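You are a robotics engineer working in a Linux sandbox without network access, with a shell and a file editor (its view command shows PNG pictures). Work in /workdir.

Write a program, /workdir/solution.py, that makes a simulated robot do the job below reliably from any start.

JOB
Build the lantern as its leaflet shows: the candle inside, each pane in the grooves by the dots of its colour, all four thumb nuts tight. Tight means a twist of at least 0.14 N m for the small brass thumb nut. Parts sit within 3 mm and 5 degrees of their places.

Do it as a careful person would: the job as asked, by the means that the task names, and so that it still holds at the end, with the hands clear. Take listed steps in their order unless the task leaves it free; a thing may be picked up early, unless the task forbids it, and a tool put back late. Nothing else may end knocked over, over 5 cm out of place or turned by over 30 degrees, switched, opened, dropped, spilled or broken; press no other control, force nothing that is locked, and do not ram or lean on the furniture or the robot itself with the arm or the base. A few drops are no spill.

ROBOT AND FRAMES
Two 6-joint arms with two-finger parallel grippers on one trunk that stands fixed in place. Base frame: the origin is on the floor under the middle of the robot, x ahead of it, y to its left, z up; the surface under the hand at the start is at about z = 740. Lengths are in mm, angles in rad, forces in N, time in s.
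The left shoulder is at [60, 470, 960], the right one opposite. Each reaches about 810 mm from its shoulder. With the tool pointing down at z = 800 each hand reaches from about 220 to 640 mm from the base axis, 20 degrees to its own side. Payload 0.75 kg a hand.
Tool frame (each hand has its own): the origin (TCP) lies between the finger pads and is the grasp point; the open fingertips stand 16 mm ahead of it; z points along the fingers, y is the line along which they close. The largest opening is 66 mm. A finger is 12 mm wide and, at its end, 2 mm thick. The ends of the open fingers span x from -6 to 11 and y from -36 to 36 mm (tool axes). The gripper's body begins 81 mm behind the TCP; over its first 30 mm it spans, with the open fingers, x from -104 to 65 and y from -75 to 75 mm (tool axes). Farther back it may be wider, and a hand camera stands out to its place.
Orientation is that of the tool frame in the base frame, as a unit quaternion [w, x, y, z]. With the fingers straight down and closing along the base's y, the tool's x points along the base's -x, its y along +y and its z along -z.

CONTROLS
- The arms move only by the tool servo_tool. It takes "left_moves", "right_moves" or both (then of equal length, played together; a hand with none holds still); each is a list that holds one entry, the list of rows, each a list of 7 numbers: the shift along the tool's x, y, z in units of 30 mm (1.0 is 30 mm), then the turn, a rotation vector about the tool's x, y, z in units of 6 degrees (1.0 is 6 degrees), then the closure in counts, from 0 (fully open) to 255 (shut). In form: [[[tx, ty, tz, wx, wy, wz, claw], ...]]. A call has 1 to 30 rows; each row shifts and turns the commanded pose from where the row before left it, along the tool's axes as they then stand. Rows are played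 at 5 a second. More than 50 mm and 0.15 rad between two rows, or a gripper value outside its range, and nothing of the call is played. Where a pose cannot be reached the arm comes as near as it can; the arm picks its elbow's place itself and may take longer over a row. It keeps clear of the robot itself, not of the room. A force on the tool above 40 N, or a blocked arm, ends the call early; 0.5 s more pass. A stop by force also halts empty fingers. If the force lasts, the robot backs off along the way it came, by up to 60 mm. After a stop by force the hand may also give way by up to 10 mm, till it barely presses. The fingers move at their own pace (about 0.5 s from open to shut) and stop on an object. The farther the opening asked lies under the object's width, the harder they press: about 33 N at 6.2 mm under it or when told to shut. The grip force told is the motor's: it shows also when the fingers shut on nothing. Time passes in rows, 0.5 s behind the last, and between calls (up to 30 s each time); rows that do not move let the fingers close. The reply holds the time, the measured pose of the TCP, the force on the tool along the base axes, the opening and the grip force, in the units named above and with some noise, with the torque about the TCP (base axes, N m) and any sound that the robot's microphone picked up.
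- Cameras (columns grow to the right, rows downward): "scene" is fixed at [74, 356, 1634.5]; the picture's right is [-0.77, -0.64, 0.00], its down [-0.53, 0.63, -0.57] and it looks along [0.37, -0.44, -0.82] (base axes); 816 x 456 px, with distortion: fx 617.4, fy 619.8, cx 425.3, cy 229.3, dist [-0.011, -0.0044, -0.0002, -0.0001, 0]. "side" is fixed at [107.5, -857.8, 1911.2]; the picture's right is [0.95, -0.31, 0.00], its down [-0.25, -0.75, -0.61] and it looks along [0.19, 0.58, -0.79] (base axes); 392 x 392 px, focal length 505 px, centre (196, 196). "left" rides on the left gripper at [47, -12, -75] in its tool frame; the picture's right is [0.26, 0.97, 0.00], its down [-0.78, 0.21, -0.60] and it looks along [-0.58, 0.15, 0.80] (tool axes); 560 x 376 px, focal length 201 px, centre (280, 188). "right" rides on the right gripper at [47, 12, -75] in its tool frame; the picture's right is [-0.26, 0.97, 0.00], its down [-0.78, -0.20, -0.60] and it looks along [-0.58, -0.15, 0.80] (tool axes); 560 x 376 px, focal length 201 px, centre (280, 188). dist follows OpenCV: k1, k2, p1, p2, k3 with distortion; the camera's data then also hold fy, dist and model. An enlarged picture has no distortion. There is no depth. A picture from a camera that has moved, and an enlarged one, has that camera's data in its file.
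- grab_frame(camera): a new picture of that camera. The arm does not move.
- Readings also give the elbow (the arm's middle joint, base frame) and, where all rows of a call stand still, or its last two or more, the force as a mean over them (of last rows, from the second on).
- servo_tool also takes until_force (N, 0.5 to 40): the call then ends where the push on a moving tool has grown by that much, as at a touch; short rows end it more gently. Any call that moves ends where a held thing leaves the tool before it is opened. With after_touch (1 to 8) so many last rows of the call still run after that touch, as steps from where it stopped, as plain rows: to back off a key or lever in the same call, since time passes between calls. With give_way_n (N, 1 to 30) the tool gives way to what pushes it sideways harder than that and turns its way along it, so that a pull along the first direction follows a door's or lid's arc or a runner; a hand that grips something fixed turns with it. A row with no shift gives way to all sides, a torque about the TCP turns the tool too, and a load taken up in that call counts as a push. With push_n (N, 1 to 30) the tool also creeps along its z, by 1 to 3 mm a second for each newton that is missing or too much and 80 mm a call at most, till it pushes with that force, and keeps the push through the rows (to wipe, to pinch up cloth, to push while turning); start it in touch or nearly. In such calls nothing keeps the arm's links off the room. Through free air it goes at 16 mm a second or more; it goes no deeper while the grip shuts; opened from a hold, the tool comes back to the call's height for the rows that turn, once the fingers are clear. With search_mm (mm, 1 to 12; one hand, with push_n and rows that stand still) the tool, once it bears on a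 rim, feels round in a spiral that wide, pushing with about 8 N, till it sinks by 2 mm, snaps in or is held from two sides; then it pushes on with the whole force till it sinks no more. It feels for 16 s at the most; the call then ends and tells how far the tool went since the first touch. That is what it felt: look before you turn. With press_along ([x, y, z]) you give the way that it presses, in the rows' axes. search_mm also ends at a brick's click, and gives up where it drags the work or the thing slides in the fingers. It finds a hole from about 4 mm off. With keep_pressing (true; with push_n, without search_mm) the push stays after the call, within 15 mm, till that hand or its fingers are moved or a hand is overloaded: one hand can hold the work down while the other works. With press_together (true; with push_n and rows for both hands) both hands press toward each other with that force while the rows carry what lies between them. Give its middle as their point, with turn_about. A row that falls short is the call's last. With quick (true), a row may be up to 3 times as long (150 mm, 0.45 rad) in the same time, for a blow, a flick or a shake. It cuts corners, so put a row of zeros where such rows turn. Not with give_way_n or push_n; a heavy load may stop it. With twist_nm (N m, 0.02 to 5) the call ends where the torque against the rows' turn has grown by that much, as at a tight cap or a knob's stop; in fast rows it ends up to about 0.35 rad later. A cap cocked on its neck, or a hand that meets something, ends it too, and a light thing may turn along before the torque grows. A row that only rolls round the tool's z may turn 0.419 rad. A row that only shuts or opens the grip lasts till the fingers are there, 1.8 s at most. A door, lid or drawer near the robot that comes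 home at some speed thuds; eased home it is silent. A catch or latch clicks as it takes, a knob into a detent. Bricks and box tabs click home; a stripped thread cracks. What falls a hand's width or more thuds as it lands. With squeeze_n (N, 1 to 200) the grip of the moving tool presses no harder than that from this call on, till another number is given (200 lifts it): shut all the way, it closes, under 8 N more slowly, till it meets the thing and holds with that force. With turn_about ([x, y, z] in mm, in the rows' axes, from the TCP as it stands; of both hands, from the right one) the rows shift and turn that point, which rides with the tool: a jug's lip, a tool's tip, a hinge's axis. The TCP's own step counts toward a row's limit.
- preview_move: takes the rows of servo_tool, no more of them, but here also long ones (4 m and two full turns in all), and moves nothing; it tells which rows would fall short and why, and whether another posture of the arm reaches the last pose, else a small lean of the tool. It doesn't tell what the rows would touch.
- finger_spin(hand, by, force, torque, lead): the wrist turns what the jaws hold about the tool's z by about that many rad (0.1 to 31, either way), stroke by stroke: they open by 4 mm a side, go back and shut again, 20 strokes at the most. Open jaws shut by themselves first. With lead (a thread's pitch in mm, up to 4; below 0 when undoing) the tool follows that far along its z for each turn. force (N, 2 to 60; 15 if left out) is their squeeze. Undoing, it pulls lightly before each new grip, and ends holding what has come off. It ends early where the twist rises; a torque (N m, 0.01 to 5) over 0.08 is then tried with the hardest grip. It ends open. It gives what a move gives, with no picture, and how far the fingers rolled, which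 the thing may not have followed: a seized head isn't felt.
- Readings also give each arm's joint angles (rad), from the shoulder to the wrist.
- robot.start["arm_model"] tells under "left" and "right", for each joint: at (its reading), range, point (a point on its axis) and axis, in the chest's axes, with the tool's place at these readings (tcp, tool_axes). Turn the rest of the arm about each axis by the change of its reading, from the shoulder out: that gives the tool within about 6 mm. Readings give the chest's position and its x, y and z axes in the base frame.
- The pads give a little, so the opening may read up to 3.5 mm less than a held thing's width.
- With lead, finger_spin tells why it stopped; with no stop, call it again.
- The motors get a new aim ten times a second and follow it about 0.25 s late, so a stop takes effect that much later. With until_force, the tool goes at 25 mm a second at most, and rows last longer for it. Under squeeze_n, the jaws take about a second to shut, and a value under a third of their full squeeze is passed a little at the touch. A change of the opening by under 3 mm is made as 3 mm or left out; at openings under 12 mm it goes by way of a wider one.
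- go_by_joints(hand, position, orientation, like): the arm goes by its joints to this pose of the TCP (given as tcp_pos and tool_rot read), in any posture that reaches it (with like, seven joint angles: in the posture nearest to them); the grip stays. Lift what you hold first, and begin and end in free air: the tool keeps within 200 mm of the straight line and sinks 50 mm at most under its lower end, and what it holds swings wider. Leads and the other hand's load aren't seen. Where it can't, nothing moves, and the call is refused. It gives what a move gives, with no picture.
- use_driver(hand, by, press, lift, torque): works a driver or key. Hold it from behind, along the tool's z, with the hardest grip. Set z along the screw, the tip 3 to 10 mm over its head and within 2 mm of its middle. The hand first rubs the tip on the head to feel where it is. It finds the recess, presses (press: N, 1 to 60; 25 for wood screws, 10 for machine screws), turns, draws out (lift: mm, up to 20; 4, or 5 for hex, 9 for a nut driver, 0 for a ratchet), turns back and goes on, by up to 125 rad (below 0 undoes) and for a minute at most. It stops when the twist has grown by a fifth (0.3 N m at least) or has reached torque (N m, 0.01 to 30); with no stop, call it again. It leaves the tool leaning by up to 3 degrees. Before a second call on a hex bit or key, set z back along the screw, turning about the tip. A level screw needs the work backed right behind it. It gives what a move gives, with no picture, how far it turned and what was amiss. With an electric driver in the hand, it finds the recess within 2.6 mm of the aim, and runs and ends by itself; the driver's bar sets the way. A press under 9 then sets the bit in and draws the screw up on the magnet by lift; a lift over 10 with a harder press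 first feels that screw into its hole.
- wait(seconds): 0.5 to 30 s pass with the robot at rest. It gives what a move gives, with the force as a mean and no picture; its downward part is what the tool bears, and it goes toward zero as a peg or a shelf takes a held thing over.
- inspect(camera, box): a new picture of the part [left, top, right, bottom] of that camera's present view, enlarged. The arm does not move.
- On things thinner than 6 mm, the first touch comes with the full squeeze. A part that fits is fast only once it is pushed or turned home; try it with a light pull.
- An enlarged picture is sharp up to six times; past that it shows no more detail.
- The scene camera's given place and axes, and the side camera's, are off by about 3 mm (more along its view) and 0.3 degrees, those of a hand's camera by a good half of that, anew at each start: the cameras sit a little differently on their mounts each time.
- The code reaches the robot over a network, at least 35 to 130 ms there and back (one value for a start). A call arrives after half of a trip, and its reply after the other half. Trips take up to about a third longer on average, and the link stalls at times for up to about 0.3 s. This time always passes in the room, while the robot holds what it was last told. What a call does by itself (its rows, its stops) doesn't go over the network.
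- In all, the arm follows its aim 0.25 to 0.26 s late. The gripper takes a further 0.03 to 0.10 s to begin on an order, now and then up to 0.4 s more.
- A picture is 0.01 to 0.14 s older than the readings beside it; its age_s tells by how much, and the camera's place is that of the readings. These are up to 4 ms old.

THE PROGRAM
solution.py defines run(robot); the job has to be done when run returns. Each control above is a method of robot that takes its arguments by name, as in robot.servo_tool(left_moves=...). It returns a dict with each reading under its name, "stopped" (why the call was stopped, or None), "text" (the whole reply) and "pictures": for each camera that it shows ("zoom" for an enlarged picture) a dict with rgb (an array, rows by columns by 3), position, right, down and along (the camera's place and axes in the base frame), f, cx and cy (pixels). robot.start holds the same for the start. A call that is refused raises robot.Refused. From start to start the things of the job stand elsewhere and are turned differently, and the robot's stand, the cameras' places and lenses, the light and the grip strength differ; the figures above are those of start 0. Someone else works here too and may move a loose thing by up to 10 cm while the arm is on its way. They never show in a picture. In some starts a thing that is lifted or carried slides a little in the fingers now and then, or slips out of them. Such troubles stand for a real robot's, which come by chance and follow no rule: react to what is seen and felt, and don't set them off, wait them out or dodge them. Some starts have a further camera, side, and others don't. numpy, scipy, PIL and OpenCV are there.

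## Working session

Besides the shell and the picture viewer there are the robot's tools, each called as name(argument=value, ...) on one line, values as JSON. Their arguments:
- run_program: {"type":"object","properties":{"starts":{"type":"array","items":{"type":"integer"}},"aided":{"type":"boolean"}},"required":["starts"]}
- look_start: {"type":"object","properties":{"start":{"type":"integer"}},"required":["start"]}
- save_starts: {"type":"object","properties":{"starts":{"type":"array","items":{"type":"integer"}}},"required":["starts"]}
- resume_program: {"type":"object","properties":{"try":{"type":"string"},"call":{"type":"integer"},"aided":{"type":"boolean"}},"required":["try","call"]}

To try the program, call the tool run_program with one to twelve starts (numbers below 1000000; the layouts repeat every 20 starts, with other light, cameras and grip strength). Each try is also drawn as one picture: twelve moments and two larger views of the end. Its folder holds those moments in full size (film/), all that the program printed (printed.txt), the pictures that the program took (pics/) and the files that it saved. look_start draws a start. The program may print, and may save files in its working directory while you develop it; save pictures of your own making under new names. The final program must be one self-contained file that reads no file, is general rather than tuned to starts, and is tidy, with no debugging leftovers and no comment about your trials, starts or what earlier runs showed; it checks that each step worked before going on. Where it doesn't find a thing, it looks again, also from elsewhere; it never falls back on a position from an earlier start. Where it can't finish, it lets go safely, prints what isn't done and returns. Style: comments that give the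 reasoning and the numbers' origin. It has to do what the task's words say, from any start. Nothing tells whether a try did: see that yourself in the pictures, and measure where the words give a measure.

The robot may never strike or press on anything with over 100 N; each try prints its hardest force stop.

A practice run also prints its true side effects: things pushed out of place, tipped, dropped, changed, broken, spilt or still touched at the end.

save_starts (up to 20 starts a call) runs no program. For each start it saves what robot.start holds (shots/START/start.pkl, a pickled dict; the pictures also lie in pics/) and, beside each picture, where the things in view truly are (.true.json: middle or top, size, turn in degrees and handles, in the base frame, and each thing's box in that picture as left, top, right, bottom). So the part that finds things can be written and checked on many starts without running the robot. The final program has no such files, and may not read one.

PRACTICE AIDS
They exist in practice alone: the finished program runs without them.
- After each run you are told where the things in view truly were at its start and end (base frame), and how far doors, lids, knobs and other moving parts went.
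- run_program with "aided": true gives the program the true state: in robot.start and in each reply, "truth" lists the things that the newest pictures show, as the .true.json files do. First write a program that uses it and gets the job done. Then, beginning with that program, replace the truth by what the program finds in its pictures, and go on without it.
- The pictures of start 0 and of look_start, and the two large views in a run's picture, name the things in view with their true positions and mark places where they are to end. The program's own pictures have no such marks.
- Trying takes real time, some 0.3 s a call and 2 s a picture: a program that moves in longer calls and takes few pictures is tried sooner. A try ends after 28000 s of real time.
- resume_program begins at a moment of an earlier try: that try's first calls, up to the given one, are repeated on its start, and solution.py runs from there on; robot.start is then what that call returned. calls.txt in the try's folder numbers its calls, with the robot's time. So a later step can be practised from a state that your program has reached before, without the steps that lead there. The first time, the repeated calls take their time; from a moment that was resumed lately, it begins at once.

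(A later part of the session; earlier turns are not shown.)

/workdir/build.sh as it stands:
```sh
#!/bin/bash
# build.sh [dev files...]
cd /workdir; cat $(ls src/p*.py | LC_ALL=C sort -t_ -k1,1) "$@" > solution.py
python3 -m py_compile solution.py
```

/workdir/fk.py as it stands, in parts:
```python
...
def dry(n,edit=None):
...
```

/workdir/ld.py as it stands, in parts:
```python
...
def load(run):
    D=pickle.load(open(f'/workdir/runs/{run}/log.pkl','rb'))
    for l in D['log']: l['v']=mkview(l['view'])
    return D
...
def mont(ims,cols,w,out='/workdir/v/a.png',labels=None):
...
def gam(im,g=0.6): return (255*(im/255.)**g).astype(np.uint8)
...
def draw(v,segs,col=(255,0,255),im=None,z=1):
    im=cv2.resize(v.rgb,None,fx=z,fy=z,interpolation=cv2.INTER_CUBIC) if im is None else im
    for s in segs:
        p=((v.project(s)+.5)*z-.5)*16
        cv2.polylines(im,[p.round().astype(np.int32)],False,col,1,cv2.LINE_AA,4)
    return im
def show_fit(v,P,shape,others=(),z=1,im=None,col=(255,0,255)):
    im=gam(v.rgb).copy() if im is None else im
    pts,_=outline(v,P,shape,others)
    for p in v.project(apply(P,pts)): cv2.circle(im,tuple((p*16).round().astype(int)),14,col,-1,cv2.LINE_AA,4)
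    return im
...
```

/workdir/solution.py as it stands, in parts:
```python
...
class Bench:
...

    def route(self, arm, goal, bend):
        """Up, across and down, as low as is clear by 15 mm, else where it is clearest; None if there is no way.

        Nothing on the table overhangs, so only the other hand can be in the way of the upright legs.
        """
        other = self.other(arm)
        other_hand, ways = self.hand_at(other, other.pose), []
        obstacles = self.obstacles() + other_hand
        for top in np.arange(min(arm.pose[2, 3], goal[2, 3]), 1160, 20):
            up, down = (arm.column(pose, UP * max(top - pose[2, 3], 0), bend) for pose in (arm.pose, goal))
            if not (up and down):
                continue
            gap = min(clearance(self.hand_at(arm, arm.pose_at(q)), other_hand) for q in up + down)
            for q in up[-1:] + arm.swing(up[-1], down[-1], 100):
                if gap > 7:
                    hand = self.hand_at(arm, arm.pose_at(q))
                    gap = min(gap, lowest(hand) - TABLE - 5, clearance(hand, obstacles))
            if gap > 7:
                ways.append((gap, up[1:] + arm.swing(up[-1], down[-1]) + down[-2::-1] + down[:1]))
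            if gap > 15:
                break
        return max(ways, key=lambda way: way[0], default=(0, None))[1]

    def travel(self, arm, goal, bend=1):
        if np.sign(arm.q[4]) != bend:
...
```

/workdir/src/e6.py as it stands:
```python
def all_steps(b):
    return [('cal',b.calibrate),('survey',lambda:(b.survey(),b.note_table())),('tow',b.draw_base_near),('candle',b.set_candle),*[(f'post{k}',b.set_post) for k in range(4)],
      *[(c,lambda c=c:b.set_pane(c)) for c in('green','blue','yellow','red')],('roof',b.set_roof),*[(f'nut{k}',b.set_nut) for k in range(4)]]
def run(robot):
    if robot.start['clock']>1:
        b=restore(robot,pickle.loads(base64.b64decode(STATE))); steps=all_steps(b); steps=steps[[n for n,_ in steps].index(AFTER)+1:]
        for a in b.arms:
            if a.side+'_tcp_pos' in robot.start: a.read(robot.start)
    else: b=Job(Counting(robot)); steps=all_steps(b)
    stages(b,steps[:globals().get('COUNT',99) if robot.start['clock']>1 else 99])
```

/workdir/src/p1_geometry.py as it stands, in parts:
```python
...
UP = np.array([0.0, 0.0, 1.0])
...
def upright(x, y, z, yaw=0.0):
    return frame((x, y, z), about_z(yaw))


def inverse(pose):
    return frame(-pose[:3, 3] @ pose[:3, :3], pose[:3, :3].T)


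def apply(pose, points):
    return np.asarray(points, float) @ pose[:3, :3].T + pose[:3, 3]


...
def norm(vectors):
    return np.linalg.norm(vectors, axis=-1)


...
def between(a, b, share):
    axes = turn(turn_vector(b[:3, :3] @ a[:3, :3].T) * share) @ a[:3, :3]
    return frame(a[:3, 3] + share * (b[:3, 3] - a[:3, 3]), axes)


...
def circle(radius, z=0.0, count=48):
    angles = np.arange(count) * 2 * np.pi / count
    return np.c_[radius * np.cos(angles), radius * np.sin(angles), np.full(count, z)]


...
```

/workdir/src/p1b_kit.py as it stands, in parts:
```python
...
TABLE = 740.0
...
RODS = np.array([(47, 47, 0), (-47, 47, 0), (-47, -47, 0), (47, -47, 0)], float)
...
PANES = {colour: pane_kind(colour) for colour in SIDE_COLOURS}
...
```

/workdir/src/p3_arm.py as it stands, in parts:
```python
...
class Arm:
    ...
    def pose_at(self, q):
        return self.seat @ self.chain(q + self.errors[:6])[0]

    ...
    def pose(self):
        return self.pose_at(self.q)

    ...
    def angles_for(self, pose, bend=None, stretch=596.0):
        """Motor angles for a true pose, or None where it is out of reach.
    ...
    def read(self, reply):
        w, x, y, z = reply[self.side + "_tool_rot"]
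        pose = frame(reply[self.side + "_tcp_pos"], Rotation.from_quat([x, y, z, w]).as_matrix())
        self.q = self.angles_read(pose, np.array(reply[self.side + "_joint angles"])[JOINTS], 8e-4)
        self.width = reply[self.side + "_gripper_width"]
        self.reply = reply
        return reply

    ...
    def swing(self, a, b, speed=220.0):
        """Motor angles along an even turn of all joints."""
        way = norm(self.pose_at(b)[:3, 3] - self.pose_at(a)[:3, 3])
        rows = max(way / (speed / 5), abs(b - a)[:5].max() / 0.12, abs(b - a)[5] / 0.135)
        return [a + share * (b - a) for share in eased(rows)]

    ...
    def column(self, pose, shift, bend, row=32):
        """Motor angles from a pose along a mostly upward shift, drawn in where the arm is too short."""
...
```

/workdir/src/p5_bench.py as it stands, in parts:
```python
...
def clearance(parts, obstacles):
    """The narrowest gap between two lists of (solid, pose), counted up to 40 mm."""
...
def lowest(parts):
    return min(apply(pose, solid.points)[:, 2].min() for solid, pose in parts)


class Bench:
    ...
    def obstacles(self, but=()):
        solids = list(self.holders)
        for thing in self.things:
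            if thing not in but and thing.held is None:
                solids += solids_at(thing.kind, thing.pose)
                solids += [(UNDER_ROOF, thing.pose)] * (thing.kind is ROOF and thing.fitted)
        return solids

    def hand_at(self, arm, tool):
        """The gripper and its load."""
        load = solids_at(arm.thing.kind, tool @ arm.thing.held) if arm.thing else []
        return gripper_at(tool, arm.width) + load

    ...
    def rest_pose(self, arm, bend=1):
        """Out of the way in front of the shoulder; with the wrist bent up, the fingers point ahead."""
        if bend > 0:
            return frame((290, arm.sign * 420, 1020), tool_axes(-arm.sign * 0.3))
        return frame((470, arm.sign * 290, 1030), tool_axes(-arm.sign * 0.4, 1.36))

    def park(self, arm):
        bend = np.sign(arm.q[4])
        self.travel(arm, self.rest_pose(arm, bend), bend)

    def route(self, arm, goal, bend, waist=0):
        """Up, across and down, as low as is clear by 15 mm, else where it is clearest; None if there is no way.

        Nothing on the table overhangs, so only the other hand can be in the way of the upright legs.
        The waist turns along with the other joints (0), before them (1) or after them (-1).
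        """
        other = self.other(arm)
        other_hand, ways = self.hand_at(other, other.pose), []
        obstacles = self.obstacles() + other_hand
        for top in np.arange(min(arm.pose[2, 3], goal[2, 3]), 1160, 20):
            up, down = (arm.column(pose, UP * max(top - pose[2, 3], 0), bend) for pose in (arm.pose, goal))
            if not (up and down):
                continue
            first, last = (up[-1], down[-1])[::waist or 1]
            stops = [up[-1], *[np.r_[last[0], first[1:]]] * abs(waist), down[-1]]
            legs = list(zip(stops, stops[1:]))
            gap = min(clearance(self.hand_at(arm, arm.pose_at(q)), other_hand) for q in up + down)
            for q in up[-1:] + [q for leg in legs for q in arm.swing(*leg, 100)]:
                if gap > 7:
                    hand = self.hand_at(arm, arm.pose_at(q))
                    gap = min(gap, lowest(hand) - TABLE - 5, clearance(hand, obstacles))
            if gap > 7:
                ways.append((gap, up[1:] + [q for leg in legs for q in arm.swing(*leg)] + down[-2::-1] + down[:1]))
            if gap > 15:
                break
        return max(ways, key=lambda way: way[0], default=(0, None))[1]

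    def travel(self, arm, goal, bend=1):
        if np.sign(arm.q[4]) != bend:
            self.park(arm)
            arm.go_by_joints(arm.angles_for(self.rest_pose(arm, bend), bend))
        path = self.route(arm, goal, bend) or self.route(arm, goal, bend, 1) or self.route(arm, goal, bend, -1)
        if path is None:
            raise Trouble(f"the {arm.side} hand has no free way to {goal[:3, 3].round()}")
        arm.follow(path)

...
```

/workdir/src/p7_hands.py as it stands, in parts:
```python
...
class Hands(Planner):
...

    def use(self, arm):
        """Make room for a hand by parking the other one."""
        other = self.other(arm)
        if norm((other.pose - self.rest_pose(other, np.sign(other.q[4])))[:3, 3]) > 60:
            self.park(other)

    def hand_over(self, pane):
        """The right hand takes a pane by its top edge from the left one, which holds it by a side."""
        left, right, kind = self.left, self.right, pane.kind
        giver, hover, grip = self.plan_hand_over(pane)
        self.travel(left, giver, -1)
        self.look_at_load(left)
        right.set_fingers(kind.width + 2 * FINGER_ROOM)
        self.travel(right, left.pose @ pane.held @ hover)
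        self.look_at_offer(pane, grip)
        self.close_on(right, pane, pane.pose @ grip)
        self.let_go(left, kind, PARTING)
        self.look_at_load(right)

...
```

```bash
cd /workdir && cat > /tmp/d5.py <<'E'
import sys; sys.path.insert(0,'/workdir')
import fk
from fk import *
b=dry(18); L,R=b.arms
goal=b.rest_pose(L,-1); print(L.q,L.angles_for(goal,-1))
for top in (900,1000,1040,1100):
    up,down=(L.column(p,UP*max(top-p[2,3],0),-1) for p in (L.pose,goal)); print(top,bool(up),bool(down))
    if up and down:
      for q in L.swing(up[-1],down[-1],300):
        h=b.hand_at(L,L.pose_at(q)); print('  ',L.pose_at(q)[:3,3].round(),round(clearance(h,b.hand_at(R,R.pose))),round(clearance(h,b.obstacles())),end=';')
      print()
E
python3 /tmp/d5.py
```

```text
18 !! yellow Trouble('the left hand has no free way to [ 470.  290. 1030.]') set_pane use park travel ferries 4 sim 423 cpu 24 {}
[ 1.63  0.28  2.11  1.75 -0.99 -0.89] [ 0.42 -0.12  2.39  0.05 -0.49 -0.04]
900 True True
   [211.  62. 918.] 34 40;   [232.  62. 928.] 19 40;   [262.  65. 942.] -3 40;   [290.  71. 956.] -9 40;   [316.  79. 970.] -12 40;   [340.  90. 982.] -11 40;   [362. 103. 993.] -8 40;   [ 382.  118. 1003.] 1 40;   [ 400.  135. 1011.] 20 40;   [ 416.  153. 1019.] 28 40;   [ 430.  173. 1024.] 33 40;   [ 442.  194. 1028.] 40 40;   [ 452.  216. 1031.] 40 40;   [ 460.  240. 1032.] 40 40;   [ 466.  264. 1032.] 40 40;   [ 469.  281. 1031.] 40 40;   [ 470.  290. 1030.] 40 40;
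1000 True True
   [ 212.   63. 1004.] 24 40;   [ 234.   65. 1012.] 14 40;   [ 264.   70. 1024.] 3 40;   [ 292.   77. 1034.] -13 40;   [ 318.   86. 1044.] -10 40;   [ 341.   96. 1053.] -2 40;   [ 362.  108. 1059.] 5 40;   [ 381.  121. 1064.] -1 40;   [ 398.  135. 1068.] 15 40;   [ 413.  151. 1069.] 33 40;   [ 427.  167. 1069.] 40 40;   [ 438.  185. 1066.] 40 40;   [ 448.  204. 1062.] 40 40;   [ 456.  224. 1056.] 40 40;   [ 462.  245. 1049.] 40 40;   [ 467.  267. 1040.] 40 40;   [ 469.  282. 1033.] 40 40;   [ 470.  290. 1030.] 40 40;
1040 True True
   [ 212.   63. 1044.] 39 40;   [ 233.   65. 1051.] 26 40;   [ 263.   71. 1062.] 0 40;   [ 290.   77. 1072.] -13 40;   [ 315.   86. 1081.] -9 40;   [ 338.   95. 1089.] -4 40;   [ 358.  106. 1095.] 9 40;   [ 377.  118. 1100.] -1 40;   [ 393.  131. 1102.] 8 40;   [ 408.  144. 1103.] 25 40;   [ 421.  159. 1101.] 40 40;   [ 432.  174. 1098.] 40 40;   [ 442.  190. 1092.] 40 40;   [ 451.  208. 1085.] 40 40;   [ 458.  226. 1076.] 40 40;   [ 464.  246. 1065.] 40 40;   [ 468.  268. 1053.] 40 40;   [ 469.  282. 1044.] 40 40;   [ 470.  290. 1040.] 40 40;
1100 True True
   [ 212.   63. 1105.] 38 40;   [ 234.   65. 1114.] 22 40;   [ 265.   70. 1129.] -1 40;   [ 292.   76. 1142.] -1 40;   [ 317.   84. 1154.] 8 40;   [ 339.   93. 1164.] 14 40;   [ 358.  103. 1173.] 13 40;   [ 376.  114. 1179.] 26 40;   [ 391.  126. 1182.] 33 40;   [ 405.  138. 1183.] 34 40;   [ 417.  152. 1181.] 38 40;   [ 428.  166. 1176.] 40 40;   [ 438.  182. 1168.] 40 40;   [ 447.  200. 1158.] 40 40;   [ 455.  219. 1146.] 40 40;   [ 461.  240. 1132.] 40 40;   [ 467.  264. 1117.] 40 40;   [ 469.  281. 1106.] 40 40;   [ 470.  290. 1100.] 40 40;
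```

```bash
cd /workdir && python3 - <<'E'
p=open('src/p5_bench.py').read()
old=p[p.index("    def route(self, arm, goal, bend, waist=0):"):p.index("    def travel(self, arm, goal, bend=1):")]
new='''    def route(self, arm, goal, bend):
        """Up, across and down, as low as is clear by 15 mm, else where it is clearest; None if there is no way.

        Nothing on the table overhangs, so only the other hand can be in the way of the upright legs.
        """
        other = self.other(arm)
        other_hand, ways = self.hand_at(other, other.pose), []
        obstacles = self.obstacles() + other_hand
        for top in np.arange(min(arm.pose[2, 3], goal[2, 3]), 1160, 20):
            up, down = (arm.column(pose, UP * max(top - pose[2, 3], 0), bend) for pose in (arm.pose, goal))
            if not (up and down):
                continue
            gap = min(clearance(self.hand_at(arm, arm.pose_at(q)), other_hand) for q in up + down)
            for q in up[-1:] + arm.swing(up[-1], down[-1], 100):
                if gap > 7:
                    hand = self.hand_at(arm, arm.pose_at(q))
                    gap = min(gap, lowest(hand) - TABLE - 5, clearance(hand, obstacles))
            if gap > 7:
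                ways.append((gap, up[1:] + arm.swing(up[-1], down[-1]) + down[-2::-1] + down[:1]))
            if gap > 15:
                break
        return max(ways, key=lambda way: way[0], default=(0, None))[1]

'''
p=p.replace(old,new)
p=p.replace(" or self.route(arm, goal, bend, 1) or self.route(arm, goal, bend, -1)","")
p=p.replace('''        bend = np.sign(arm.q[4])
        self.travel(arm, self.rest_pose(arm, bend), bend)
''','''        """Take a hand out of the way; the other one goes first if it stands between."""
        bend = np.sign(arm.q[4])
        if norm((arm.pose - self.rest_pose(arm, bend))[:3, 3]) < 30:
            return
        if self.route(arm, self.rest_pose(arm, bend), bend) is None:
            other = self.other(arm)
            self.travel(other, self.rest_pose(other, np.sign(other.q[4])), np.sign(other.q[4]))
        self.travel(arm, self.rest_pose(arm, bend), bend)

    def use(self, arm):
        """Make room for a hand."""
        self.park(self.other(arm))
''')
open('src/p5_bench.py','w').write(p)
h=open('src/p7_hands.py').read()
old=h[h.index("    def use(self, arm):"):h.index("    def hand_over(self, pane):")]
h=h.replace(old,'')
open('src/p7_hands.py','w').write(h)
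E
python3 fk.py 18; ./bk.sh dry; ./build.sh src/dev.py src/e6.py
```

```text
18 ok ferries 5 sim 678 cpu 36 {}
```

run_program(starts=[40,41,42,43,44,45,46,47])

```text
start 40: the program ran to its end; ended at 631 s after 370 calls; force stops 0; side effects: lantern yellow is still touched; picture: runs/024_start40/film.png
truly, at the start (base frame, mm): weighted lantern base middle [422.0, -77.0, 812.0], turned 125.0 degrees; grooved post middle [495.0, -287.0, 800.0], turned -90.0 degrees; grooved post middle [495.0, -339.0, 800.0], turned -90.0 degrees; grooved post middle [495.0, -391.0, 800.0], turned -90.0 degrees; grooved post middle [495.0, -443.0, 800.0], turned -90.0 degrees; red pane middle [471.0, 216.0, 798.0], turned -3.0 degrees; yellow pane middle [473.0, 266.0, 798.0], turned -3.0 degrees; blue pane middle [465.0, 116.0, 798.0], turned -3.0 degrees; green pane middle [468.0, 166.0, 798.0], turned -3.0 degrees; battery candle middle [365.0, 73.0, 761.0], turned 22.0 degrees; lantern roof middle [350.0, -434.0, 759.0], turned -38.0 degrees; small brass thumb nut middle [306.0, -205.0, 748.0], turned -163.0 degrees; small brass thumb nut middle [336.0, -309.0, 748.0], turned -97.0 degrees; small brass thumb nut middle [360.0, -208.0, 748.0], turned 38.0 degrees; small brass thumb nut middle [432.0, -313.0, 748.0], turned 133.0 degrees; pane holder middle [469.0, 191.0, 753.0], turned -93.0 degrees
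truly, at the end (base frame, mm): weighted lantern base middle [375.0, -82.0, 812.0], turned 137.0 degrees; grooved post middle [377.0, -149.0, 812.0], turned -43.0 degrees; grooved post middle [308.0, -85.0, 812.0], turned -133.0 degrees; grooved post middle [441.0, -80.0, 812.0], turned -133.0 degrees; grooved post middle [373.0, -15.0, 812.0], turned -133.0 degrees; red pane middle [471.0, 216.0, 798.0], turned -3.0 degrees; yellow pane middle [308.0, 30.0, 848.0], turned -43.0 degrees; blue pane middle [343.0, -117.0, 814.0], turned 137.0 degrees; green pane middle [410.0, -114.0, 814.0], turned 47.0 degrees; battery candle middle [374.0, -82.0, 779.0], turned -157.0 degrees; lantern roof middle [350.0, -434.0, 759.0], turned -38.0 degrees; small brass thumb nut middle [306.0, -205.0, 748.0], turned -163.0 degrees; small brass thumb nut middle [336.0, -309.0, 748.0], turned -97.0 degrees; small brass thumb nut middle [360.0, -208.0, 748.0], turned 38.0 degrees; small brass thumb nut middle [432.0, -313.0, 748.0], turned 133.0 degrees; pane holder middle [469.0, 191.0, 753.0], turned -93.0 degrees
yellow Trouble("the left arm can't reach that far")

start 41: the program ran to its end; ended at 210 s after 124 calls; force stops 0; side effects: none; picture: runs/024_start41/film.png
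truly, at the start (base frame, mm): weighted lantern base middle [374.0, -73.0, 812.0], turned 81.0 degrees; grooved post middle [496.0, -273.0, 800.0], turned -95.0 degrees; grooved post middle [492.0, -325.0, 800.0], turned -95.0 degrees; grooved post middle [488.0, -376.0, 800.0], turned -95.0 degrees; grooved post middle [483.0, -428.0, 800.0], turned -95.0 degrees; red pane middle [469.0, 151.0, 798.0], turned -11.0 degrees; yellow pane middle [479.0, 200.0, 798.0], turned -11.0 degrees; blue pane middle [449.0, 53.0, 798.0], turned -11.0 degrees; green pane middle [459.0, 102.0, 798.0], turned -11.0 degrees; battery candle middle [314.0, 123.0, 761.0], turned 143.0 degrees; lantern roof middle [361.0, -377.0, 759.0], turned -97.0 degrees; small brass thumb nut middle [458.0, -189.0, 748.0], turned 111.0 degrees; small brass thumb nut middle [291.0, -261.0, 748.0], turned -75.0 degrees; small brass thumb nut middle [316.0, -184.0, 748.0], turned 84.0 degrees; small brass thumb nut middle [368.0, -256.0, 748.0], turned 103.0 degrees; pane holder middle [464.0, 126.0, 753.0], turned -101.0 degrees
truly, at the end (base frame, mm): weighted lantern base middle [352.0, -95.0, 812.0], turned 85.0 degrees; grooved post middle [496.0, -273.0, 800.0], turned -95.0 degrees; grooved post middle [492.0, -325.0, 800.0], turned -95.0 degrees; grooved post middle [488.0, -376.0, 800.0], turned -95.0 degrees; grooved post middle [483.0, -428.0, 800.0], turned -95.0 degrees; red pane middle [469.0, 151.0, 798.0], turned -11.0 degrees; yellow pane middle [479.0, 200.0, 798.0], turned -11.0 degrees; blue pane middle [449.0, 53.0, 798.0], turned -11.0 degrees; green pane middle [459.0, 102.0, 798.0], turned -11.0 degrees; battery candle middle [342.0, 29.0, 761.0], turned 147.0 degrees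; lantern roof middle [361.0, -377.0, 759.0], turned -97.0 degrees; small brass thumb nut middle [458.0, -189.0, 748.0], turned 111.0 degrees; small brass thumb nut middle [291.0, -261.0, 748.0], turned -75.0 degrees; small brass thumb nut middle [316.0, -184.0, 748.0], turned 84.0 degrees; small brass thumb nut middle [368.0, -256.0, 748.0], turned 103.0 degrees; pane holder middle [464.0, 126.0, 753.0], turned -101.0 degrees
candle Trouble("the candle isn't at [315. 125.] any more")

start 42: the program ran to its end; ended at 775 s after 497 calls; force stops 0; side effects: lantern red is still touched; picture: runs/024_start42/film.png
truly, at the start (base frame, mm): weighted lantern base middle [430.0, 69.0, 812.0], turned 100.0 degrees; grooved post middle [495.0, -137.0, 800.0], turned -90.0 degrees; grooved post middle [495.0, -189.0, 800.0], turned -90.0 degrees; grooved post middle [495.0, -241.0, 800.0], turned -90.0 degrees; grooved post middle [495.0, -293.0, 800.0], turned -90.0 degrees; red pane middle [469.0, 296.0, 798.0], turned 3.0 degrees; yellow pane middle [467.0, 346.0, 798.0], turned 3.0 degrees; blue pane middle [475.0, 196.0, 798.0], turned 3.0 degrees; green pane middle [472.0, 246.0, 798.0], turned 3.0 degrees; battery candle middle [328.0, 291.0, 761.0], turned 37.0 degrees; lantern roof middle [345.0, -354.0, 759.0], turned 29.0 degrees; small brass thumb nut middle [323.0, -27.0, 748.0], turned -149.0 degrees; small brass thumb nut middle [356.0, -124.0, 748.0], turned -133.0 degrees; small brass thumb nut middle [486.0, -61.0, 748.0], turned 91.0 degrees; small brass thumb nut middle [309.0, -119.0, 748.0], turned -40.0 degrees; pane holder middle [471.0, 271.0, 753.0], turned -87.0 degrees
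truly, at the end (base frame, mm): weighted lantern base middle [345.0, -88.0, 812.0], turned 107.0 degrees; grooved post middle [314.0, -147.0, 812.0], turned -74.0 degrees; grooved post middle [286.0, -57.0, 812.0], turned -74.0 degrees; grooved post middle [404.0, -120.0, 812.0], turned -165.0 degrees; grooved post middle [377.0, -30.0, 812.0], turned -161.0 degrees; red pane middle [391.0, -75.0, 931.0], turned 106.0 degrees; yellow pane middle [331.0, -44.0, 814.0], turned 16.0 degrees; blue pane middle [300.0, -101.0, 814.0], turned 107.0 degrees; green pane middle [359.0, -133.0, 814.0], turned 17.0 degrees; battery candle middle [346.0, -88.0, 779.0], turned -82.0 degrees; lantern roof middle [345.0, -354.0, 759.0], turned 29.0 degrees; small brass thumb nut middle [271.0, -249.0, 748.0], turned -172.0 degrees; small brass thumb nut middle [317.0, -249.0, 748.0], turned -156.0 degrees; small brass thumb nut middle [486.0, -61.0, 748.0], turned 91.0 degrees; small brass thumb nut middle [464.0, -423.0, 748.0], turned -63.0 degrees; pane holder middle [471.0, 271.0, 753.0], turned -87.0 degrees
red Trouble("the base's dots don't show")

start 43: the program ran to its end; ended at 206 s after 116 calls; force stops 0; side effects: none; picture: runs/024_start43/film.png
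truly, at the start (base frame, mm): weighted lantern base middle [451.0, 57.0, 812.0], turned -87.0 degrees; grooved post middle [495.0, -187.0, 800.0], turned -90.0 degrees; grooved post middle [495.0, -239.0, 800.0], turned -90.0 degrees; grooved post middle [495.0, -291.0, 800.0], turned -90.0 degrees; grooved post middle [495.0, -343.0, 800.0], turned -90.0 degrees; red pane middle [388.0, 306.0, 798.0], turned -5.0 degrees; yellow pane middle [393.0, 356.0, 798.0], turned -5.0 degrees; blue pane middle [379.0, 207.0, 798.0], turned -5.0 degrees; green pane middle [384.0, 256.0, 798.0], turned -5.0 degrees; battery candle middle [332.0, 139.0, 761.0], turned -103.0 degrees; lantern roof middle [361.0, -348.0, 759.0], turned -64.0 degrees; small brass thumb nut middle [320.0, -35.0, 748.0], turned -38.0 degrees; small brass thumb nut middle [375.0, -220.0, 748.0], turned 83.0 degrees; small brass thumb nut middle [508.0, -124.0, 748.0], turned -59.0 degrees; small brass thumb nut middle [387.0, -80.0, 748.0], turned 14.0 degrees; pane holder middle [386.0, 281.0, 753.0], turned -95.0 degrees
truly, at the end (base frame, mm): weighted lantern base middle [451.0, 57.0, 812.0], turned -87.0 degrees; grooved post middle [495.0, -187.0, 800.0], turned -90.0 degrees; grooved post middle [495.0, -239.0, 800.0], turned -90.0 degrees; grooved post middle [495.0, -291.0, 800.0], turned -90.0 degrees; grooved post middle [495.0, -343.0, 800.0], turned -90.0 degrees; red pane middle [388.0, 306.0, 798.0], turned -5.0 degrees; yellow pane middle [393.0, 356.0, 798.0], turned -5.0 degrees; blue pane middle [379.0, 207.0, 798.0], turned -5.0 degrees; green pane middle [384.0, 256.0, 798.0], turned -5.0 degrees; battery candle middle [332.0, 139.0, 761.0], turned -103.0 degrees;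 lantern roof middle [361.0, -348.0, 759.0], turned -64.0 degrees; small brass thumb nut middle [334.0, 57.0, 748.0], turned -26.0 degrees; small brass thumb nut middle [375.0, -220.0, 748.0], turned 83.0 degrees; small brass thumb nut middle [508.0, -124.0, 748.0], turned -59.0 degrees; small brass thumb nut middle [387.0, -80.0, 748.0], turned 14.0 degrees; post holder middle [495.0, -265.0, 753.0], turned -90.0 degrees
tow Trouble("the nut isn't at [325. -31.] any more")

start 44: the program ran to its end; ended at 401 s after 223 calls; force stops 0; side effects: lantern nut0 is still touched; picture: runs/024_start44/film.png
truly, at the start (base frame, mm): weighted lantern base middle [493.0, 48.0, 812.0], turned -83.0 degrees; grooved post middle [550.0, -185.0, 800.0], turned -92.0 degrees; grooved post middle [549.0, -237.0, 800.0], turned -92.0 degrees; grooved post middle [547.0, -289.0, 800.0], turned -92.0 degrees; grooved post middle [546.0, -341.0, 800.0], turned -92.0 degrees; red pane middle [446.0, 316.0, 798.0], turned 24.0 degrees; yellow pane middle [426.0, 362.0, 798.0], turned 24.0 degrees; blue pane middle [487.0, 225.0, 798.0], turned 24.0 degrees; green pane middle [467.0, 271.0, 798.0], turned 24.0 degrees; battery candle middle [367.0, 95.0, 761.0], turned -20.0 degrees; lantern roof middle [417.0, -299.0, 759.0], turned -95.0 degrees; small brass thumb nut middle [468.0, -72.0, 748.0], turned -39.0 degrees; small brass thumb nut middle [348.0, -85.0, 748.0], turned 133.0 degrees; small brass thumb nut middle [378.0, 36.0, 748.0], turned -151.0 degrees; small brass thumb nut middle [545.0, -125.0, 748.0], turned 177.0 degrees; pane holder middle [456.0, 293.0, 753.0], turned -66.0 degrees
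truly, at the end (base frame, mm): weighted lantern base middle [505.0, 15.0, 812.0], turned -104.0 degrees; grooved post middle [550.0, -185.0, 800.0], turned -92.0 degrees; grooved post middle [549.0, -237.0, 800.0], turned -92.0 degrees; grooved post middle [547.0, -289.0, 800.0], turned -92.0 degrees; grooved post middle [546.0, -341.0, 800.0], turned -92.0 degrees; red pane middle [446.0, 316.0, 798.0], turned 24.0 degrees; yellow pane middle [426.0, 362.0, 798.0], turned 24.0 degrees; blue pane middle [487.0, 225.0, 798.0], turned 24.0 degrees; green pane middle [467.0, 271.0, 798.0], turned 24.0 degrees; battery candle middle [367.0, 95.0, 761.0], turned -20.0 degrees; lantern roof middle [417.0, -299.0, 759.0], turned -95.0 degrees; small brass thumb nut middle [416.0, 136.0, 748.0], turned -151.0 degrees; small brass thumb nut middle [446.0, -201.0, 748.0], turned -114.0 degrees; small brass thumb nut middle [363.0, 39.0, 748.0], turned 139.0 degrees; small brass thumb nut middle [545.0, -125.0, 748.0], turned 177.0 degrees; pane holder middle [456.0, 293.0, 753.0], turned -66.0 degrees
tow Trouble("the right arm can't reach [407. 127. 753.]")

start 45: the program ran to its end; ended at 505 s after 342 calls; force stops 0; side effects: lantern green is still touched; picture: runs/024_start45/film.png
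truly, at the start (base frame, mm): weighted lantern base middle [456.0, -96.0, 812.0], turned 19.0 degrees; grooved post middle [532.0, -356.0, 800.0], turned -86.0 degrees; grooved post middle [536.0, -408.0, 800.0], turned -86.0 degrees; grooved post middle [540.0, -460.0, 800.0], turned -86.0 degrees; grooved post middle [544.0, -512.0, 800.0], turned -86.0 degrees; red pane middle [492.0, 174.0, 798.0], turned 12.0 degrees; yellow pane middle [481.0, 223.0, 798.0], turned 12.0 degrees; blue pane middle [513.0, 76.0, 798.0], turned 12.0 degrees; green pane middle [503.0, 125.0, 798.0], turned 12.0 degrees; battery candle middle [385.0, 40.0, 761.0], turned 106.0 degrees; lantern roof middle [397.0, -457.0, 759.0], turned -85.0 degrees; small brass thumb nut middle [368.0, -288.0, 748.0], turned -172.0 degrees; small brass thumb nut middle [525.0, -233.0, 748.0], turned 176.0 degrees; small brass thumb nut middle [478.0, -230.0, 748.0], turned 169.0 degrees; small brass thumb nut middle [569.0, -269.0, 748.0], turned 93.0 degrees; pane holder middle [497.0, 149.0, 753.0], turned -78.0 degrees
truly, at the end (base frame, mm): weighted lantern base middle [397.0, -133.0, 812.0], turned -1.0 degrees; grooved post middle [443.0, -181.0, 812.0], turned -91.0 degrees; grooved post middle [446.0, -87.0, 812.0], turned -92.0 degrees; grooved post middle [351.0, -85.0, 812.0], turned 89.0 degrees; grooved post middle [350.0, -179.0, 812.0], turned -3.0 degrees; red pane middle [492.0, 174.0, 798.0], turned 12.0 degrees; yellow pane middle [481.0, 223.0, 798.0], turned 12.0 degrees; blue pane middle [513.0, 76.0, 798.0], turned 12.0 degrees; green pane middle [354.0, -132.0, 932.0], turned 88.0 degrees; battery candle middle [398.0, -133.0, 779.0], turned 129.0 degrees; lantern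 roof middle [397.0, -457.0, 759.0], turned -85.0 degrees; small brass thumb nut middle [368.0, -288.0, 748.0], turned -172.0 degrees; small brass thumb nut middle [525.0, -233.0, 748.0], turned 176.0 degrees; small brass thumb nut middle [478.0, -230.0, 748.0], turned 169.0 degrees; small brass thumb nut middle [569.0, -269.0, 748.0], turned 93.0 degrees; red rosette middle [415.0, 405.0, 745.0], turned -90.0 degrees
green Trouble("the green pane won't go in")

start 46: the program ran to its end; ended at 653 s after 409 calls; force stops 0; side effects: lantern yellow is still touched; picture: runs/024_start46/film.png
truly, at the start (base frame, mm): weighted lantern base middle [390.0, -27.0, 812.0], turned 52.0 degrees; grooved post middle [488.0, -239.0, 800.0], turned -89.0 degrees; grooved post middle [489.0, -291.0, 800.0], turned -89.0 degrees; grooved post middle [490.0, -343.0, 800.0], turned -89.0 degrees; grooved post middle [490.0, -395.0, 800.0], turned -89.0 degrees; red pane middle [459.0, 238.0, 798.0], turned -22.0 degrees; yellow pane middle [478.0, 284.0, 798.0], turned -22.0 degrees; blue pane middle [422.0, 145.0, 798.0], turned -22.0 degrees; green pane middle [441.0, 191.0, 798.0], turned -22.0 degrees; battery candle middle [321.0, 133.0, 761.0], turned 59.0 degrees; lantern roof middle [342.0, -427.0, 759.0], turned 103.0 degrees; small brass thumb nut middle [295.0, -170.0, 748.0], turned -29.0 degrees; small brass thumb nut middle [396.0, -227.0, 748.0], turned -52.0 degrees; small brass thumb nut middle [466.0, -179.0, 748.0], turned 19.0 degrees; small brass thumb nut middle [309.0, -295.0, 748.0], turned -93.0 degrees; pane holder middle [450.0, 215.0, 753.0], turned -112.0 degrees
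truly, at the end (base frame, mm): weighted lantern base middle [315.0, -106.0, 812.0], turned -18.0 degrees; grooved post middle [256.0, -136.0, 812.0], turned -19.0 degrees; grooved post middle [345.0, -165.0, 812.0], turned -108.0 degrees; grooved post middle [285.0, -47.0, 812.0], turned -104.0 degrees; grooved post middle [374.0, -76.0, 812.0], turned -110.0 degrees; red pane middle [459.0, 238.0, 798.0], turned -22.0 degrees; yellow pane middle [359.0, -120.0, 925.0], turned 72.0 degrees; blue pane middle [330.0, -61.0, 814.0], turned -18.0 degrees; green pane middle [271.0, -92.0, 814.0], turned 72.0 degrees; battery candle middle [315.0, -106.0, 779.0], turned -48.0 degrees; lantern roof middle [342.0, -427.0, 759.0], turned 103.0 degrees; small brass thumb nut middle [281.0, -236.0, 748.0], turned -50.0 degrees; small brass thumb nut middle [396.0, -227.0, 748.0], turned -52.0 degrees; small brass thumb nut middle [466.0, -179.0, 748.0], turned 19.0 degrees; small brass thumb nut middle [309.0, -295.0, 748.0], turned -93.0 degrees; pane holder middle [450.0, 215.0, 753.0], turned -112.0 degrees
yellow Trouble("the base's dots don't show")

start 47: the program ran to its end; ended at 360 s after 208 calls; force stops 0; side effects: none; picture: runs/024_start47/film.png
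truly, at the start (base frame, mm): weighted lantern base middle [477.0, -7.0, 812.0], turned -119.0 degrees; grooved post middle [532.0, -257.0, 800.0], turned -90.0 degrees; grooved post middle [532.0, -309.0, 800.0], turned -90.0 degrees; grooved post middle [532.0, -361.0, 800.0], turned -90.0 degrees; grooved post middle [532.0, -413.0, 800.0], turned -90.0 degrees; red pane middle [519.0, 230.0, 798.0], turned 0.0 degrees; yellow pane middle [519.0, 280.0, 798.0], turned 0.0 degrees; blue pane middle [519.0, 130.0, 798.0], turned 0.0 degrees; green pane middle [519.0, 180.0, 798.0], turned 0.0 degrees; battery candle middle [361.0, 187.0, 761.0], turned 63.0 degrees; lantern roof middle [404.0, -319.0, 759.0], turned -79.0 degrees; small brass thumb nut middle [434.0, -147.0, 748.0], turned 149.0 degrees; small brass thumb nut middle [350.0, -73.0, 748.0], turned -89.0 degrees; small brass thumb nut middle [484.0, -169.0, 748.0], turned -165.0 degrees; small brass thumb nut middle [542.0, -169.0, 748.0], turned 80.0 degrees; pane holder middle [519.0, 205.0, 753.0], turned -90.0 degrees
truly, at the end (base frame, mm): weighted lantern base middle [402.0, -146.0, 812.0], turned -69.0 degrees; grooved post middle [532.0, -257.0, 800.0], turned -90.0 degrees; grooved post middle [532.0, -309.0, 800.0], turned -90.0 degrees; grooved post middle [532.0, -361.0, 800.0], turned -90.0 degrees; grooved post middle [532.0, -413.0, 800.0], turned -90.0 degrees; red pane middle [519.0, 230.0, 798.0], turned 0.0 degrees; yellow pane middle [519.0, 280.0, 798.0], turned 0.0 degrees; blue pane middle [519.0, 130.0, 798.0], turned 0.0 degrees; green pane middle [519.0, 180.0, 798.0], turned 0.0 degrees; battery candle middle [425.0, 216.0, 761.0], turned 70.0 degrees; lantern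 roof middle [404.0, -319.0, 759.0], turned -79.0 degrees; small brass thumb nut middle [438.0, -428.0, 748.0], turned 104.0 degrees; small brass thumb nut middle [342.0, -427.0, 748.0], turned -157.0 degrees; small brass thumb nut middle [389.0, -428.0, 748.0], turned -165.0 degrees; small brass thumb nut middle [467.0, -413.0, 748.0], turned 170.0 degrees; pane holder middle [519.0, 205.0, 753.0], turned -90.0 degrees
candle Trouble("the candle isn't at [367. 187.] any more")
```

```bash
cd /workdir; for s in 40 44; do echo == $s; tail -32 runs/024_start$s/note.txt | grep -v '^    ' | cut -c1-190; done; echo == 45; grep -n -A60 'checkpoint post3' runs/024_start45/note.txt | grep -v '^[0-9]*-  ' | cut -c1-190
```

```text
== 40
[348|115] height_over 1.3 off [0.6 1.9 1.3 0.3 0.  0. ] F [4.1, 6.9, 11.8]
[349|115] height_over 1.3 off [0.6 2.4 1.3 0.4 0.1 0. ] F [1.6, 4.8, 12.9]
[352|115] blue -> 1.294976553324318
[352|115] == checkpoint blue clock 594.4
[356|116] look_again yellow pane [464.1 264.4] moved 1.4 [0.93]
[357|116] trim [ 0.1  0.3 -1.   0.4 -0.1  0. ] -> [ 0.1  0.3 -1.   0.4 -0.1  0. ] 0 True
[360|117] look_at_load yellow pane at [-29.   -0.1  27.6] foot [57.9 -0.1 60.8] lean [-69.1   0. ] w 1.8 [0.88]
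[360|117] plan_hand_over [302.6  26.8 797.   -0.    0.  137.5] [-10.   0. 139. 180.  -0.   0.] [-10.   0.  93. 180.  -0.   0.]
[362|118] look_at_load yellow pane at [-27.9  -0.4  28.3] foot [59.6 -0.3 59.8] lean [-70.2  -0.2] w 1.8 [0.96]
[368|119] trim [ 0.3  1.9 -1.6  0.2 -0.3  0.1] -> [-0.1  0.2  0.5 -0.3 -0.1  0.2] 2 True
Traceback (most recent call last):
  File "solution.py", line 2005, in stages
  File "solution.py", line 2012, in <lambda>
  File "solution.py", line 1895, in set_pane
  File "solution.py", line 1644, in hand_over
  File "solution.py", line 1571, in let_go
  File "solution.py", line 1576, in rise
  File "solution.py", line 752, in follow
<run_path>.Trouble: the left arm can't reach that far
== 44
[201|83] look_at_load nut at [-1.2 -1.  14.2] foot [-1.1 -1.  19.7] lean [-0.2 -0.1] w 18.8 [0.79]
[202|83] height_over 2.1 off [ 0.4  0.4  2.1 -0.3  0.  -0.1] F [-3.1, -6.1, 2.0]
[203|83] height_over -1.7 off [ 0.5  0.5 -1.7 -0.3 -0.2  0. ] F [1.7, 2.9, 6.8]
[204|83] height_over -1.7 off [ 0.5  0.5 -1.7 -0.3 -0.2  0. ] F [4.2, 6.3, 6.9]
[205|83] height_over -1.9 off [ 1.6  0.5 -1.9 -0.3 -0.6  0. ] F [-4.1, -5.5, 9.5]
[209|84] look_again nut [363.1  37.5] moved 2.4 [0.7]
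[209|84] plan_ferry nut [ 399. -204.] right 0.6 [412. 132.]
[213|85] look_again nut [ 398.6 -203.1] moved 0.6 [0.86]
[215|85] trim [ 0.8 -3.9  0.  -0.3 -0.   0.2] -> [ 0.9 -0.4  0.1 -0.1  0.   1.9] 1 True
[218|86] look_at_load nut at [ 1.8 -0.5 15.4] foot [ 4.9 -0.5 20. ] lean [-34.3   0.1] w 18.5 [0.7]
[221|87] look_at_load nut at [ 1.4 -0.6 18.4] foot [ 4.5 -0.6 23. ] lean [-34.3   0.1] w 18.5 [0.83]
[222|87] height_over 0.0 off [-1.9 -2.1  0.  -0.3  0.5 -0.1] F [-11.3, -19.5, 5.4]
[223|87] height_over -0.2 off [ 3.8 -0.4 -0.2  0.1 -0.6 -0.1] F [-1.5, -2.4, 3.8]
Traceback (most recent call last):
  File "solution.py", line 2005, in stages
  File "solution.py", line 1849, in draw_base_near
  File "solution.py", line 1632, in ferry
  File "solution.py", line 1623, in put_down
  File "solution.py", line 1610, in stand_on
  File "solution.py", line 784, in move
<run_path>.Trouble: the right arm can't reach [407. 127. 753.]
== 45
109:[267|98] == checkpoint post3 clock 413.2
110-[272|99] look_again green pane [499.2 130.3] moved 0.9 [0.96]
111-[276|99] trim [ 2.4  1.6 -1.3  0.5 -0.2  0.2] -> [-0.8 -0.4  0.7  0.3 -0.9  0.3] 3 True
112-[279|100] look_at_load green pane at [-28.3   0.1  22.2] foot [58.5 -0.5 55.5] lean [-69.   1.] w 2.0 [0.81]
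113-[279|100] plan_hand_over [437.8  46.2 800.5  14.6  -2.8 -52.4] [ 10.   0. 139.   0. 180.   0.] [ 10.   0.  93.   0. 180.   0.]
114-[281|101] look_at_load green pane at [-30.1  -0.1  21.3] foot [55.7 -0.3 57.2] lean [-67.3   0.3] w 2.0 [0.83]
115-[287|102] trim [-0.3  2.1  1.7  0.3 -0.2  0.2] -> [-0.1  0.3 -0.3  0.  -0.  -0.1] 2 True
116-[291|103] look_at_load green pane at [8.1 0.3 3.5] foot [ 8.1  0.4 96.5] lean [ 0.  -0.1] w 2.0 [0.8]
117-[295|104] look_at_base [ 396.8 -130.1  761.9   -0.1    0.    -0.5] [113]
118-[296|105] look_at_load green pane at [8.3 0.3 3.6] foot [ 8.9  0.7 96.6] lean [-0.4 -0.2] w 2.0 [0.86]
119-[299|105] trim [ 1.2 -0.1 -1.7  0.  -0.1  0. ] -> [-0.1 -0.4  0.9  0.2 -0.1 -0.2] 2 True
120-[300|106] look_at_base [ 396.9 -129.9  761.7   -0.1   -0.    -0.5] [114]
121-[301|107] look_at_load green pane at [8.3 0.3 3.6] foot [ 8.9  0.8 96.6] lean [-0.4 -0.3] w 2.0 [0.89]
122-[302|107] trim [-0.9  0.6  1.1  0.3 -0.1 -0.2] -> [-0.  -0.2 -0.6  0.3 -0.1 -0.2] 1 True
123-[302|107] height_over 109.5 off [  1.1  -0.9 109.5  -0.5  -0.3   0.2] F [-0.4, -0.7, -7.0]
124-[303|107] height_over 104.5 off [  0.5  -1.8 104.5  -0.1   0.2   0.1] F [-4.7, -5.1, 10.5]
125-[305|108] look_at_base [ 396.8 -129.9  761.6   -0.1    0.    -0.5] [112]
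126-[306|109] look_at_load green pane at [8.3 0.3 3. ] foot [ 8.2  1.  96. ] lean [ 0.1 -0.4] w 2.0 [0.82]
127-[311|109] trim [-0.2 -1.4 -3.2  0.   0.1  0.1] -> [-0.6 -0.3  0.2  0.1  0.3  0. ] 4 True
128-[312|110] look_at_base [ 396.9 -129.8  761.7   -0.1    0.    -0.5] [112]
129-[313|111] look_at_load green pane at [8.3 0.4 3.5] foot [ 8.1  0.8 96.5] lean [ 0.1 -0.2] w 2.0 [0.81]
130-[316|111] trim [-1.8  0.4  1.1  0.1  0.5 -0. ] -> [ 0.2  0.4  0.7 -0.   0.8  0.2] 3 True
131-[316|111] height_over 108.2 off [  0.6  -0.6 108.2  -1.3  -0.7  -0.2] F [4.2, 3.0, -3.1]
132-[317|111] height_over 104.2 off [  0.8  -1.4 104.2  -1.1  -0.5  -0.3] F [-5.4, -8.1, 9.5]
133-[319|112] look_at_base [ 396.8 -129.7  761.8   -0.     0.1   -0.5] [111]
134-[320|113] look_at_load green pane at [8.3 0.4 3. ] foot [ 7.8  1.  96. ] lean [ 0.3 -0.4] w 2.0 [0.86]
135-[322|113] trim [ 0.7 -1.7 -2.  -0.1 -0.  -0.3] -> [-0.4  0.   0.6  0.2 -0.2 -0.1] 1 True
136-[323|114] look_at_base [ 397.  -129.9  761.8   -0.    -0.    -0.5] [114]
137-[324|115] look_at_load green pane at [8.4 0.4 3.3] foot [ 7.7  0.8 96.3] lean [ 0.4 -0.2] w 2.0 [0.84]
138-[325|115] trim [-1.5  0.6  1.2  0.2 -0.  -0.1] -> [-0.5 -0.3  0.8  0.  -0.1  0.3] 1 True
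139-[325|115] height_over 108.1 off [  1.4  -1.4 108.1  -0.4  -0.6  -0.3] F [-3.7, -2.8, -3.3]
140-[326|115] height_over 104.8 off [  1.6  -1.6 104.8  -0.2  -0.3  -0.3] F [-7.0, -8.0, 10.2]
141-[328|116] look_at_base [ 396.8 -129.7  761.8   -0.1    0.    -0.5] [111]
142-[329|117] look_at_load green pane at [8.3 0.4 3. ] foot [ 7.9  1.  96. ] lean [ 0.3 -0.4] w 2.0 [0.89]
143-[331|117] trim [ 0.2 -2.2 -2.8  0.   0.   0.1] -> [ 0.   0.4  0.1  0.4 -0.2 -0.3] 1 True
144-[332|118] look_at_base [ 396.9 -129.9  761.8   -0.1    0.    -0.5] [113]
145-[333|119] look_at_load green pane at [8.4 0.4 3.5] foot [ 7.8  0.8 96.5] lean [ 0.3 -0.3] w 2.0 [0.87]
146-[340|119] trim [-1.   1.1  0.9  0.5  0.  -0.4] -> [-0.  -0.2  0.3  0.3  0.2  0. ] 7 True
147-[340|119] height_over 108.6 off [  1.2  -0.9 108.6  -0.8  -0.4  -0. ] F [-6.3, -5.2, -4.7]
148-[341|119] height_over 104.2 off [ -0.1  -1.8 104.2  -0.4   0.1  -0.2] F [-4.7, -5.9, 11.3]
149-Traceback (most recent call last):
165-<run_path>.Trouble: the green pane won't go in
```

```bash
cd /workdir && cat > /tmp/v1.py <<'E'
import sys; sys.path.insert(0,'/workdir')
from ld import *
D=load('024_start45'); L=D['log']
ims=[]
for i in (104,105,116,117):
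    v=L[i]['v']; im=gam(v.rgb).copy()
    for f in L[i].get('fits',[]): im=show_fit(v,f[-1][0],PANES['green'],im=im)
    ims.append(im)
mont(ims,2,700)
E
python3 /tmp/v1.py; grep -n -B2 -A22 'checkpoint candle' runs/024_start45/note.txt | cut -c1-150 | head -5;  grep -E 'post[0-9] ->|candle ->|green ->|blue ->|yellow ->' runs/024_start4*/note.txt | cut -c5-70 | awk '{printf "%s %s %.1f; ", substr($1,9,2),$2,$4}'
```

```text
35-[163|74] height_over 0.0 off [ 1.2 -0.5  0.  -0.3 -0.2  0.1] F [-8.0, -9.2, 11.9]
36-[166|74] candle -> 0.04590648944451914
37:[166|74] == checkpoint candle clock 265.1
38-[169|75] look_again post [ 539.4 -403.1] moved 0.2 [0.72, 0.72, 0.35]
39-[171|75] trim [ 0.  -0.5 -1.9  0.1 -0.3  0. ] -> [-0.2  0.1  0.3  0.2  0.1  0.3] 1 True
rt candle -0.5; rt post0 -0.7; rt post1 -0.4; rt post2 -0.1; rt post3 0.2; rt green 1.9; rt blue 1.3; rt candle -0.3; rt post0 -0.4; rt post1 -0.2; rt post2 0.2; rt post3 0.3; rt green -1.3; rt blue -2.0; rt yellow 0.0; rt candle 0.0; rt post0 -0.6; rt post1 0.4; rt post2 0.4; rt post3 0.3; rt candle -0.5; rt post0 0.3; rt post1 -0.0; rt post2 0.4; rt post3 0.4; rt green 1.8; rt blue 0.7; 
```

View /workdir/v/a.png

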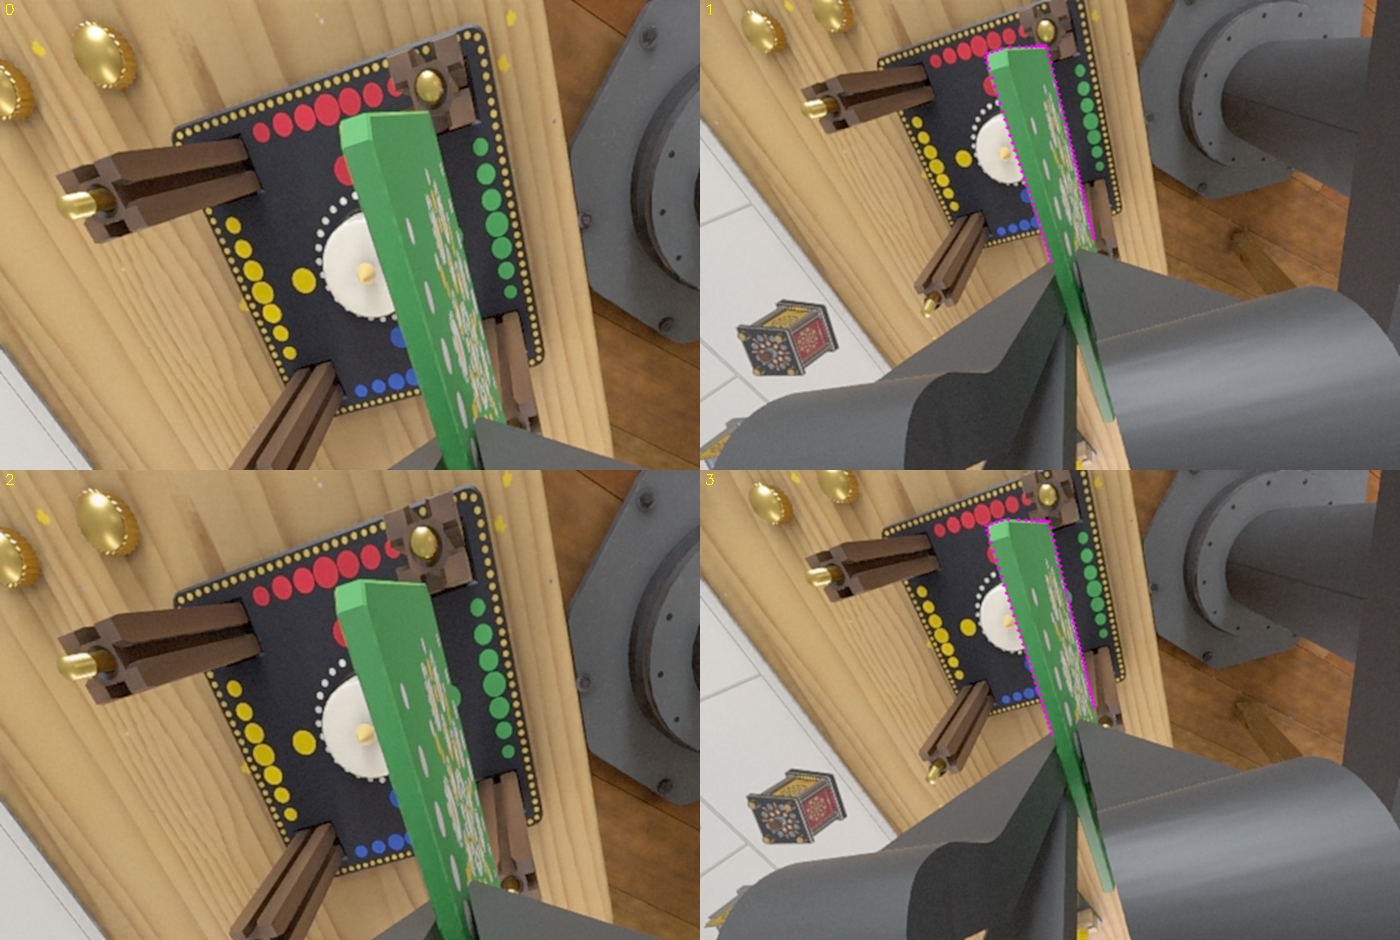

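```bash
cd /workdir && cat > /tmp/v1.py <<'E'
import sys; sys.path.insert(0,'/workdir')
from ld import *
D=load('024_start45'); L=D['log']
ims=[]
for i in (106,118):
    v=L[i]['v']; B=L[i]['dots'][-1][-1][0]; segs=[]
    for rod in RODS:
        sq=np.array([(9,9,101.5),(9,-9,101.5),(-9,-9,101.5),(-9,9,101.5),(9,9,101.5)])
        segs+=[apply(B,sq+rod),apply(B,circle(2.9,102.7)+rod),apply(B,[rod+(0,0,104),rod+(0,0,122)])]
    P=L[i+1]['fits'][-1][-1][0]
    segs+=[apply(P,[(-39.5,1.2,0),(39.5,1.2,0),(39.5,-1.2,0),(-39.5,-1.2,0),(-39.5,1.2,0)])]
    print(np.r_[(inverse(B@upright(-47,0,0,np.pi/2))@P)[:3,3]], v.camera[:3,3], apply(inverse(B),v.camera[:3,3]))
    im=draw(v,segs,im=cv2.resize(gam(v.rgb),None,fx=3,fy=3,interpolation=cv2.INTER_CUBIC),z=3)
    ims+=[im[0:450,750:1350],im[300:750,100:700]]
mont(ims,2,700)
E
python3 /tmp/v1.py
```

```text
[  0.33  -1.84 107.77] [ 338.35 -168.39 1039.44] [-58.19 -39.34 277.66]
[ -0.11  -1.89 107.96] [ 338.22 -167.44 1040.21] [-58.38 -38.45 278.34]
```

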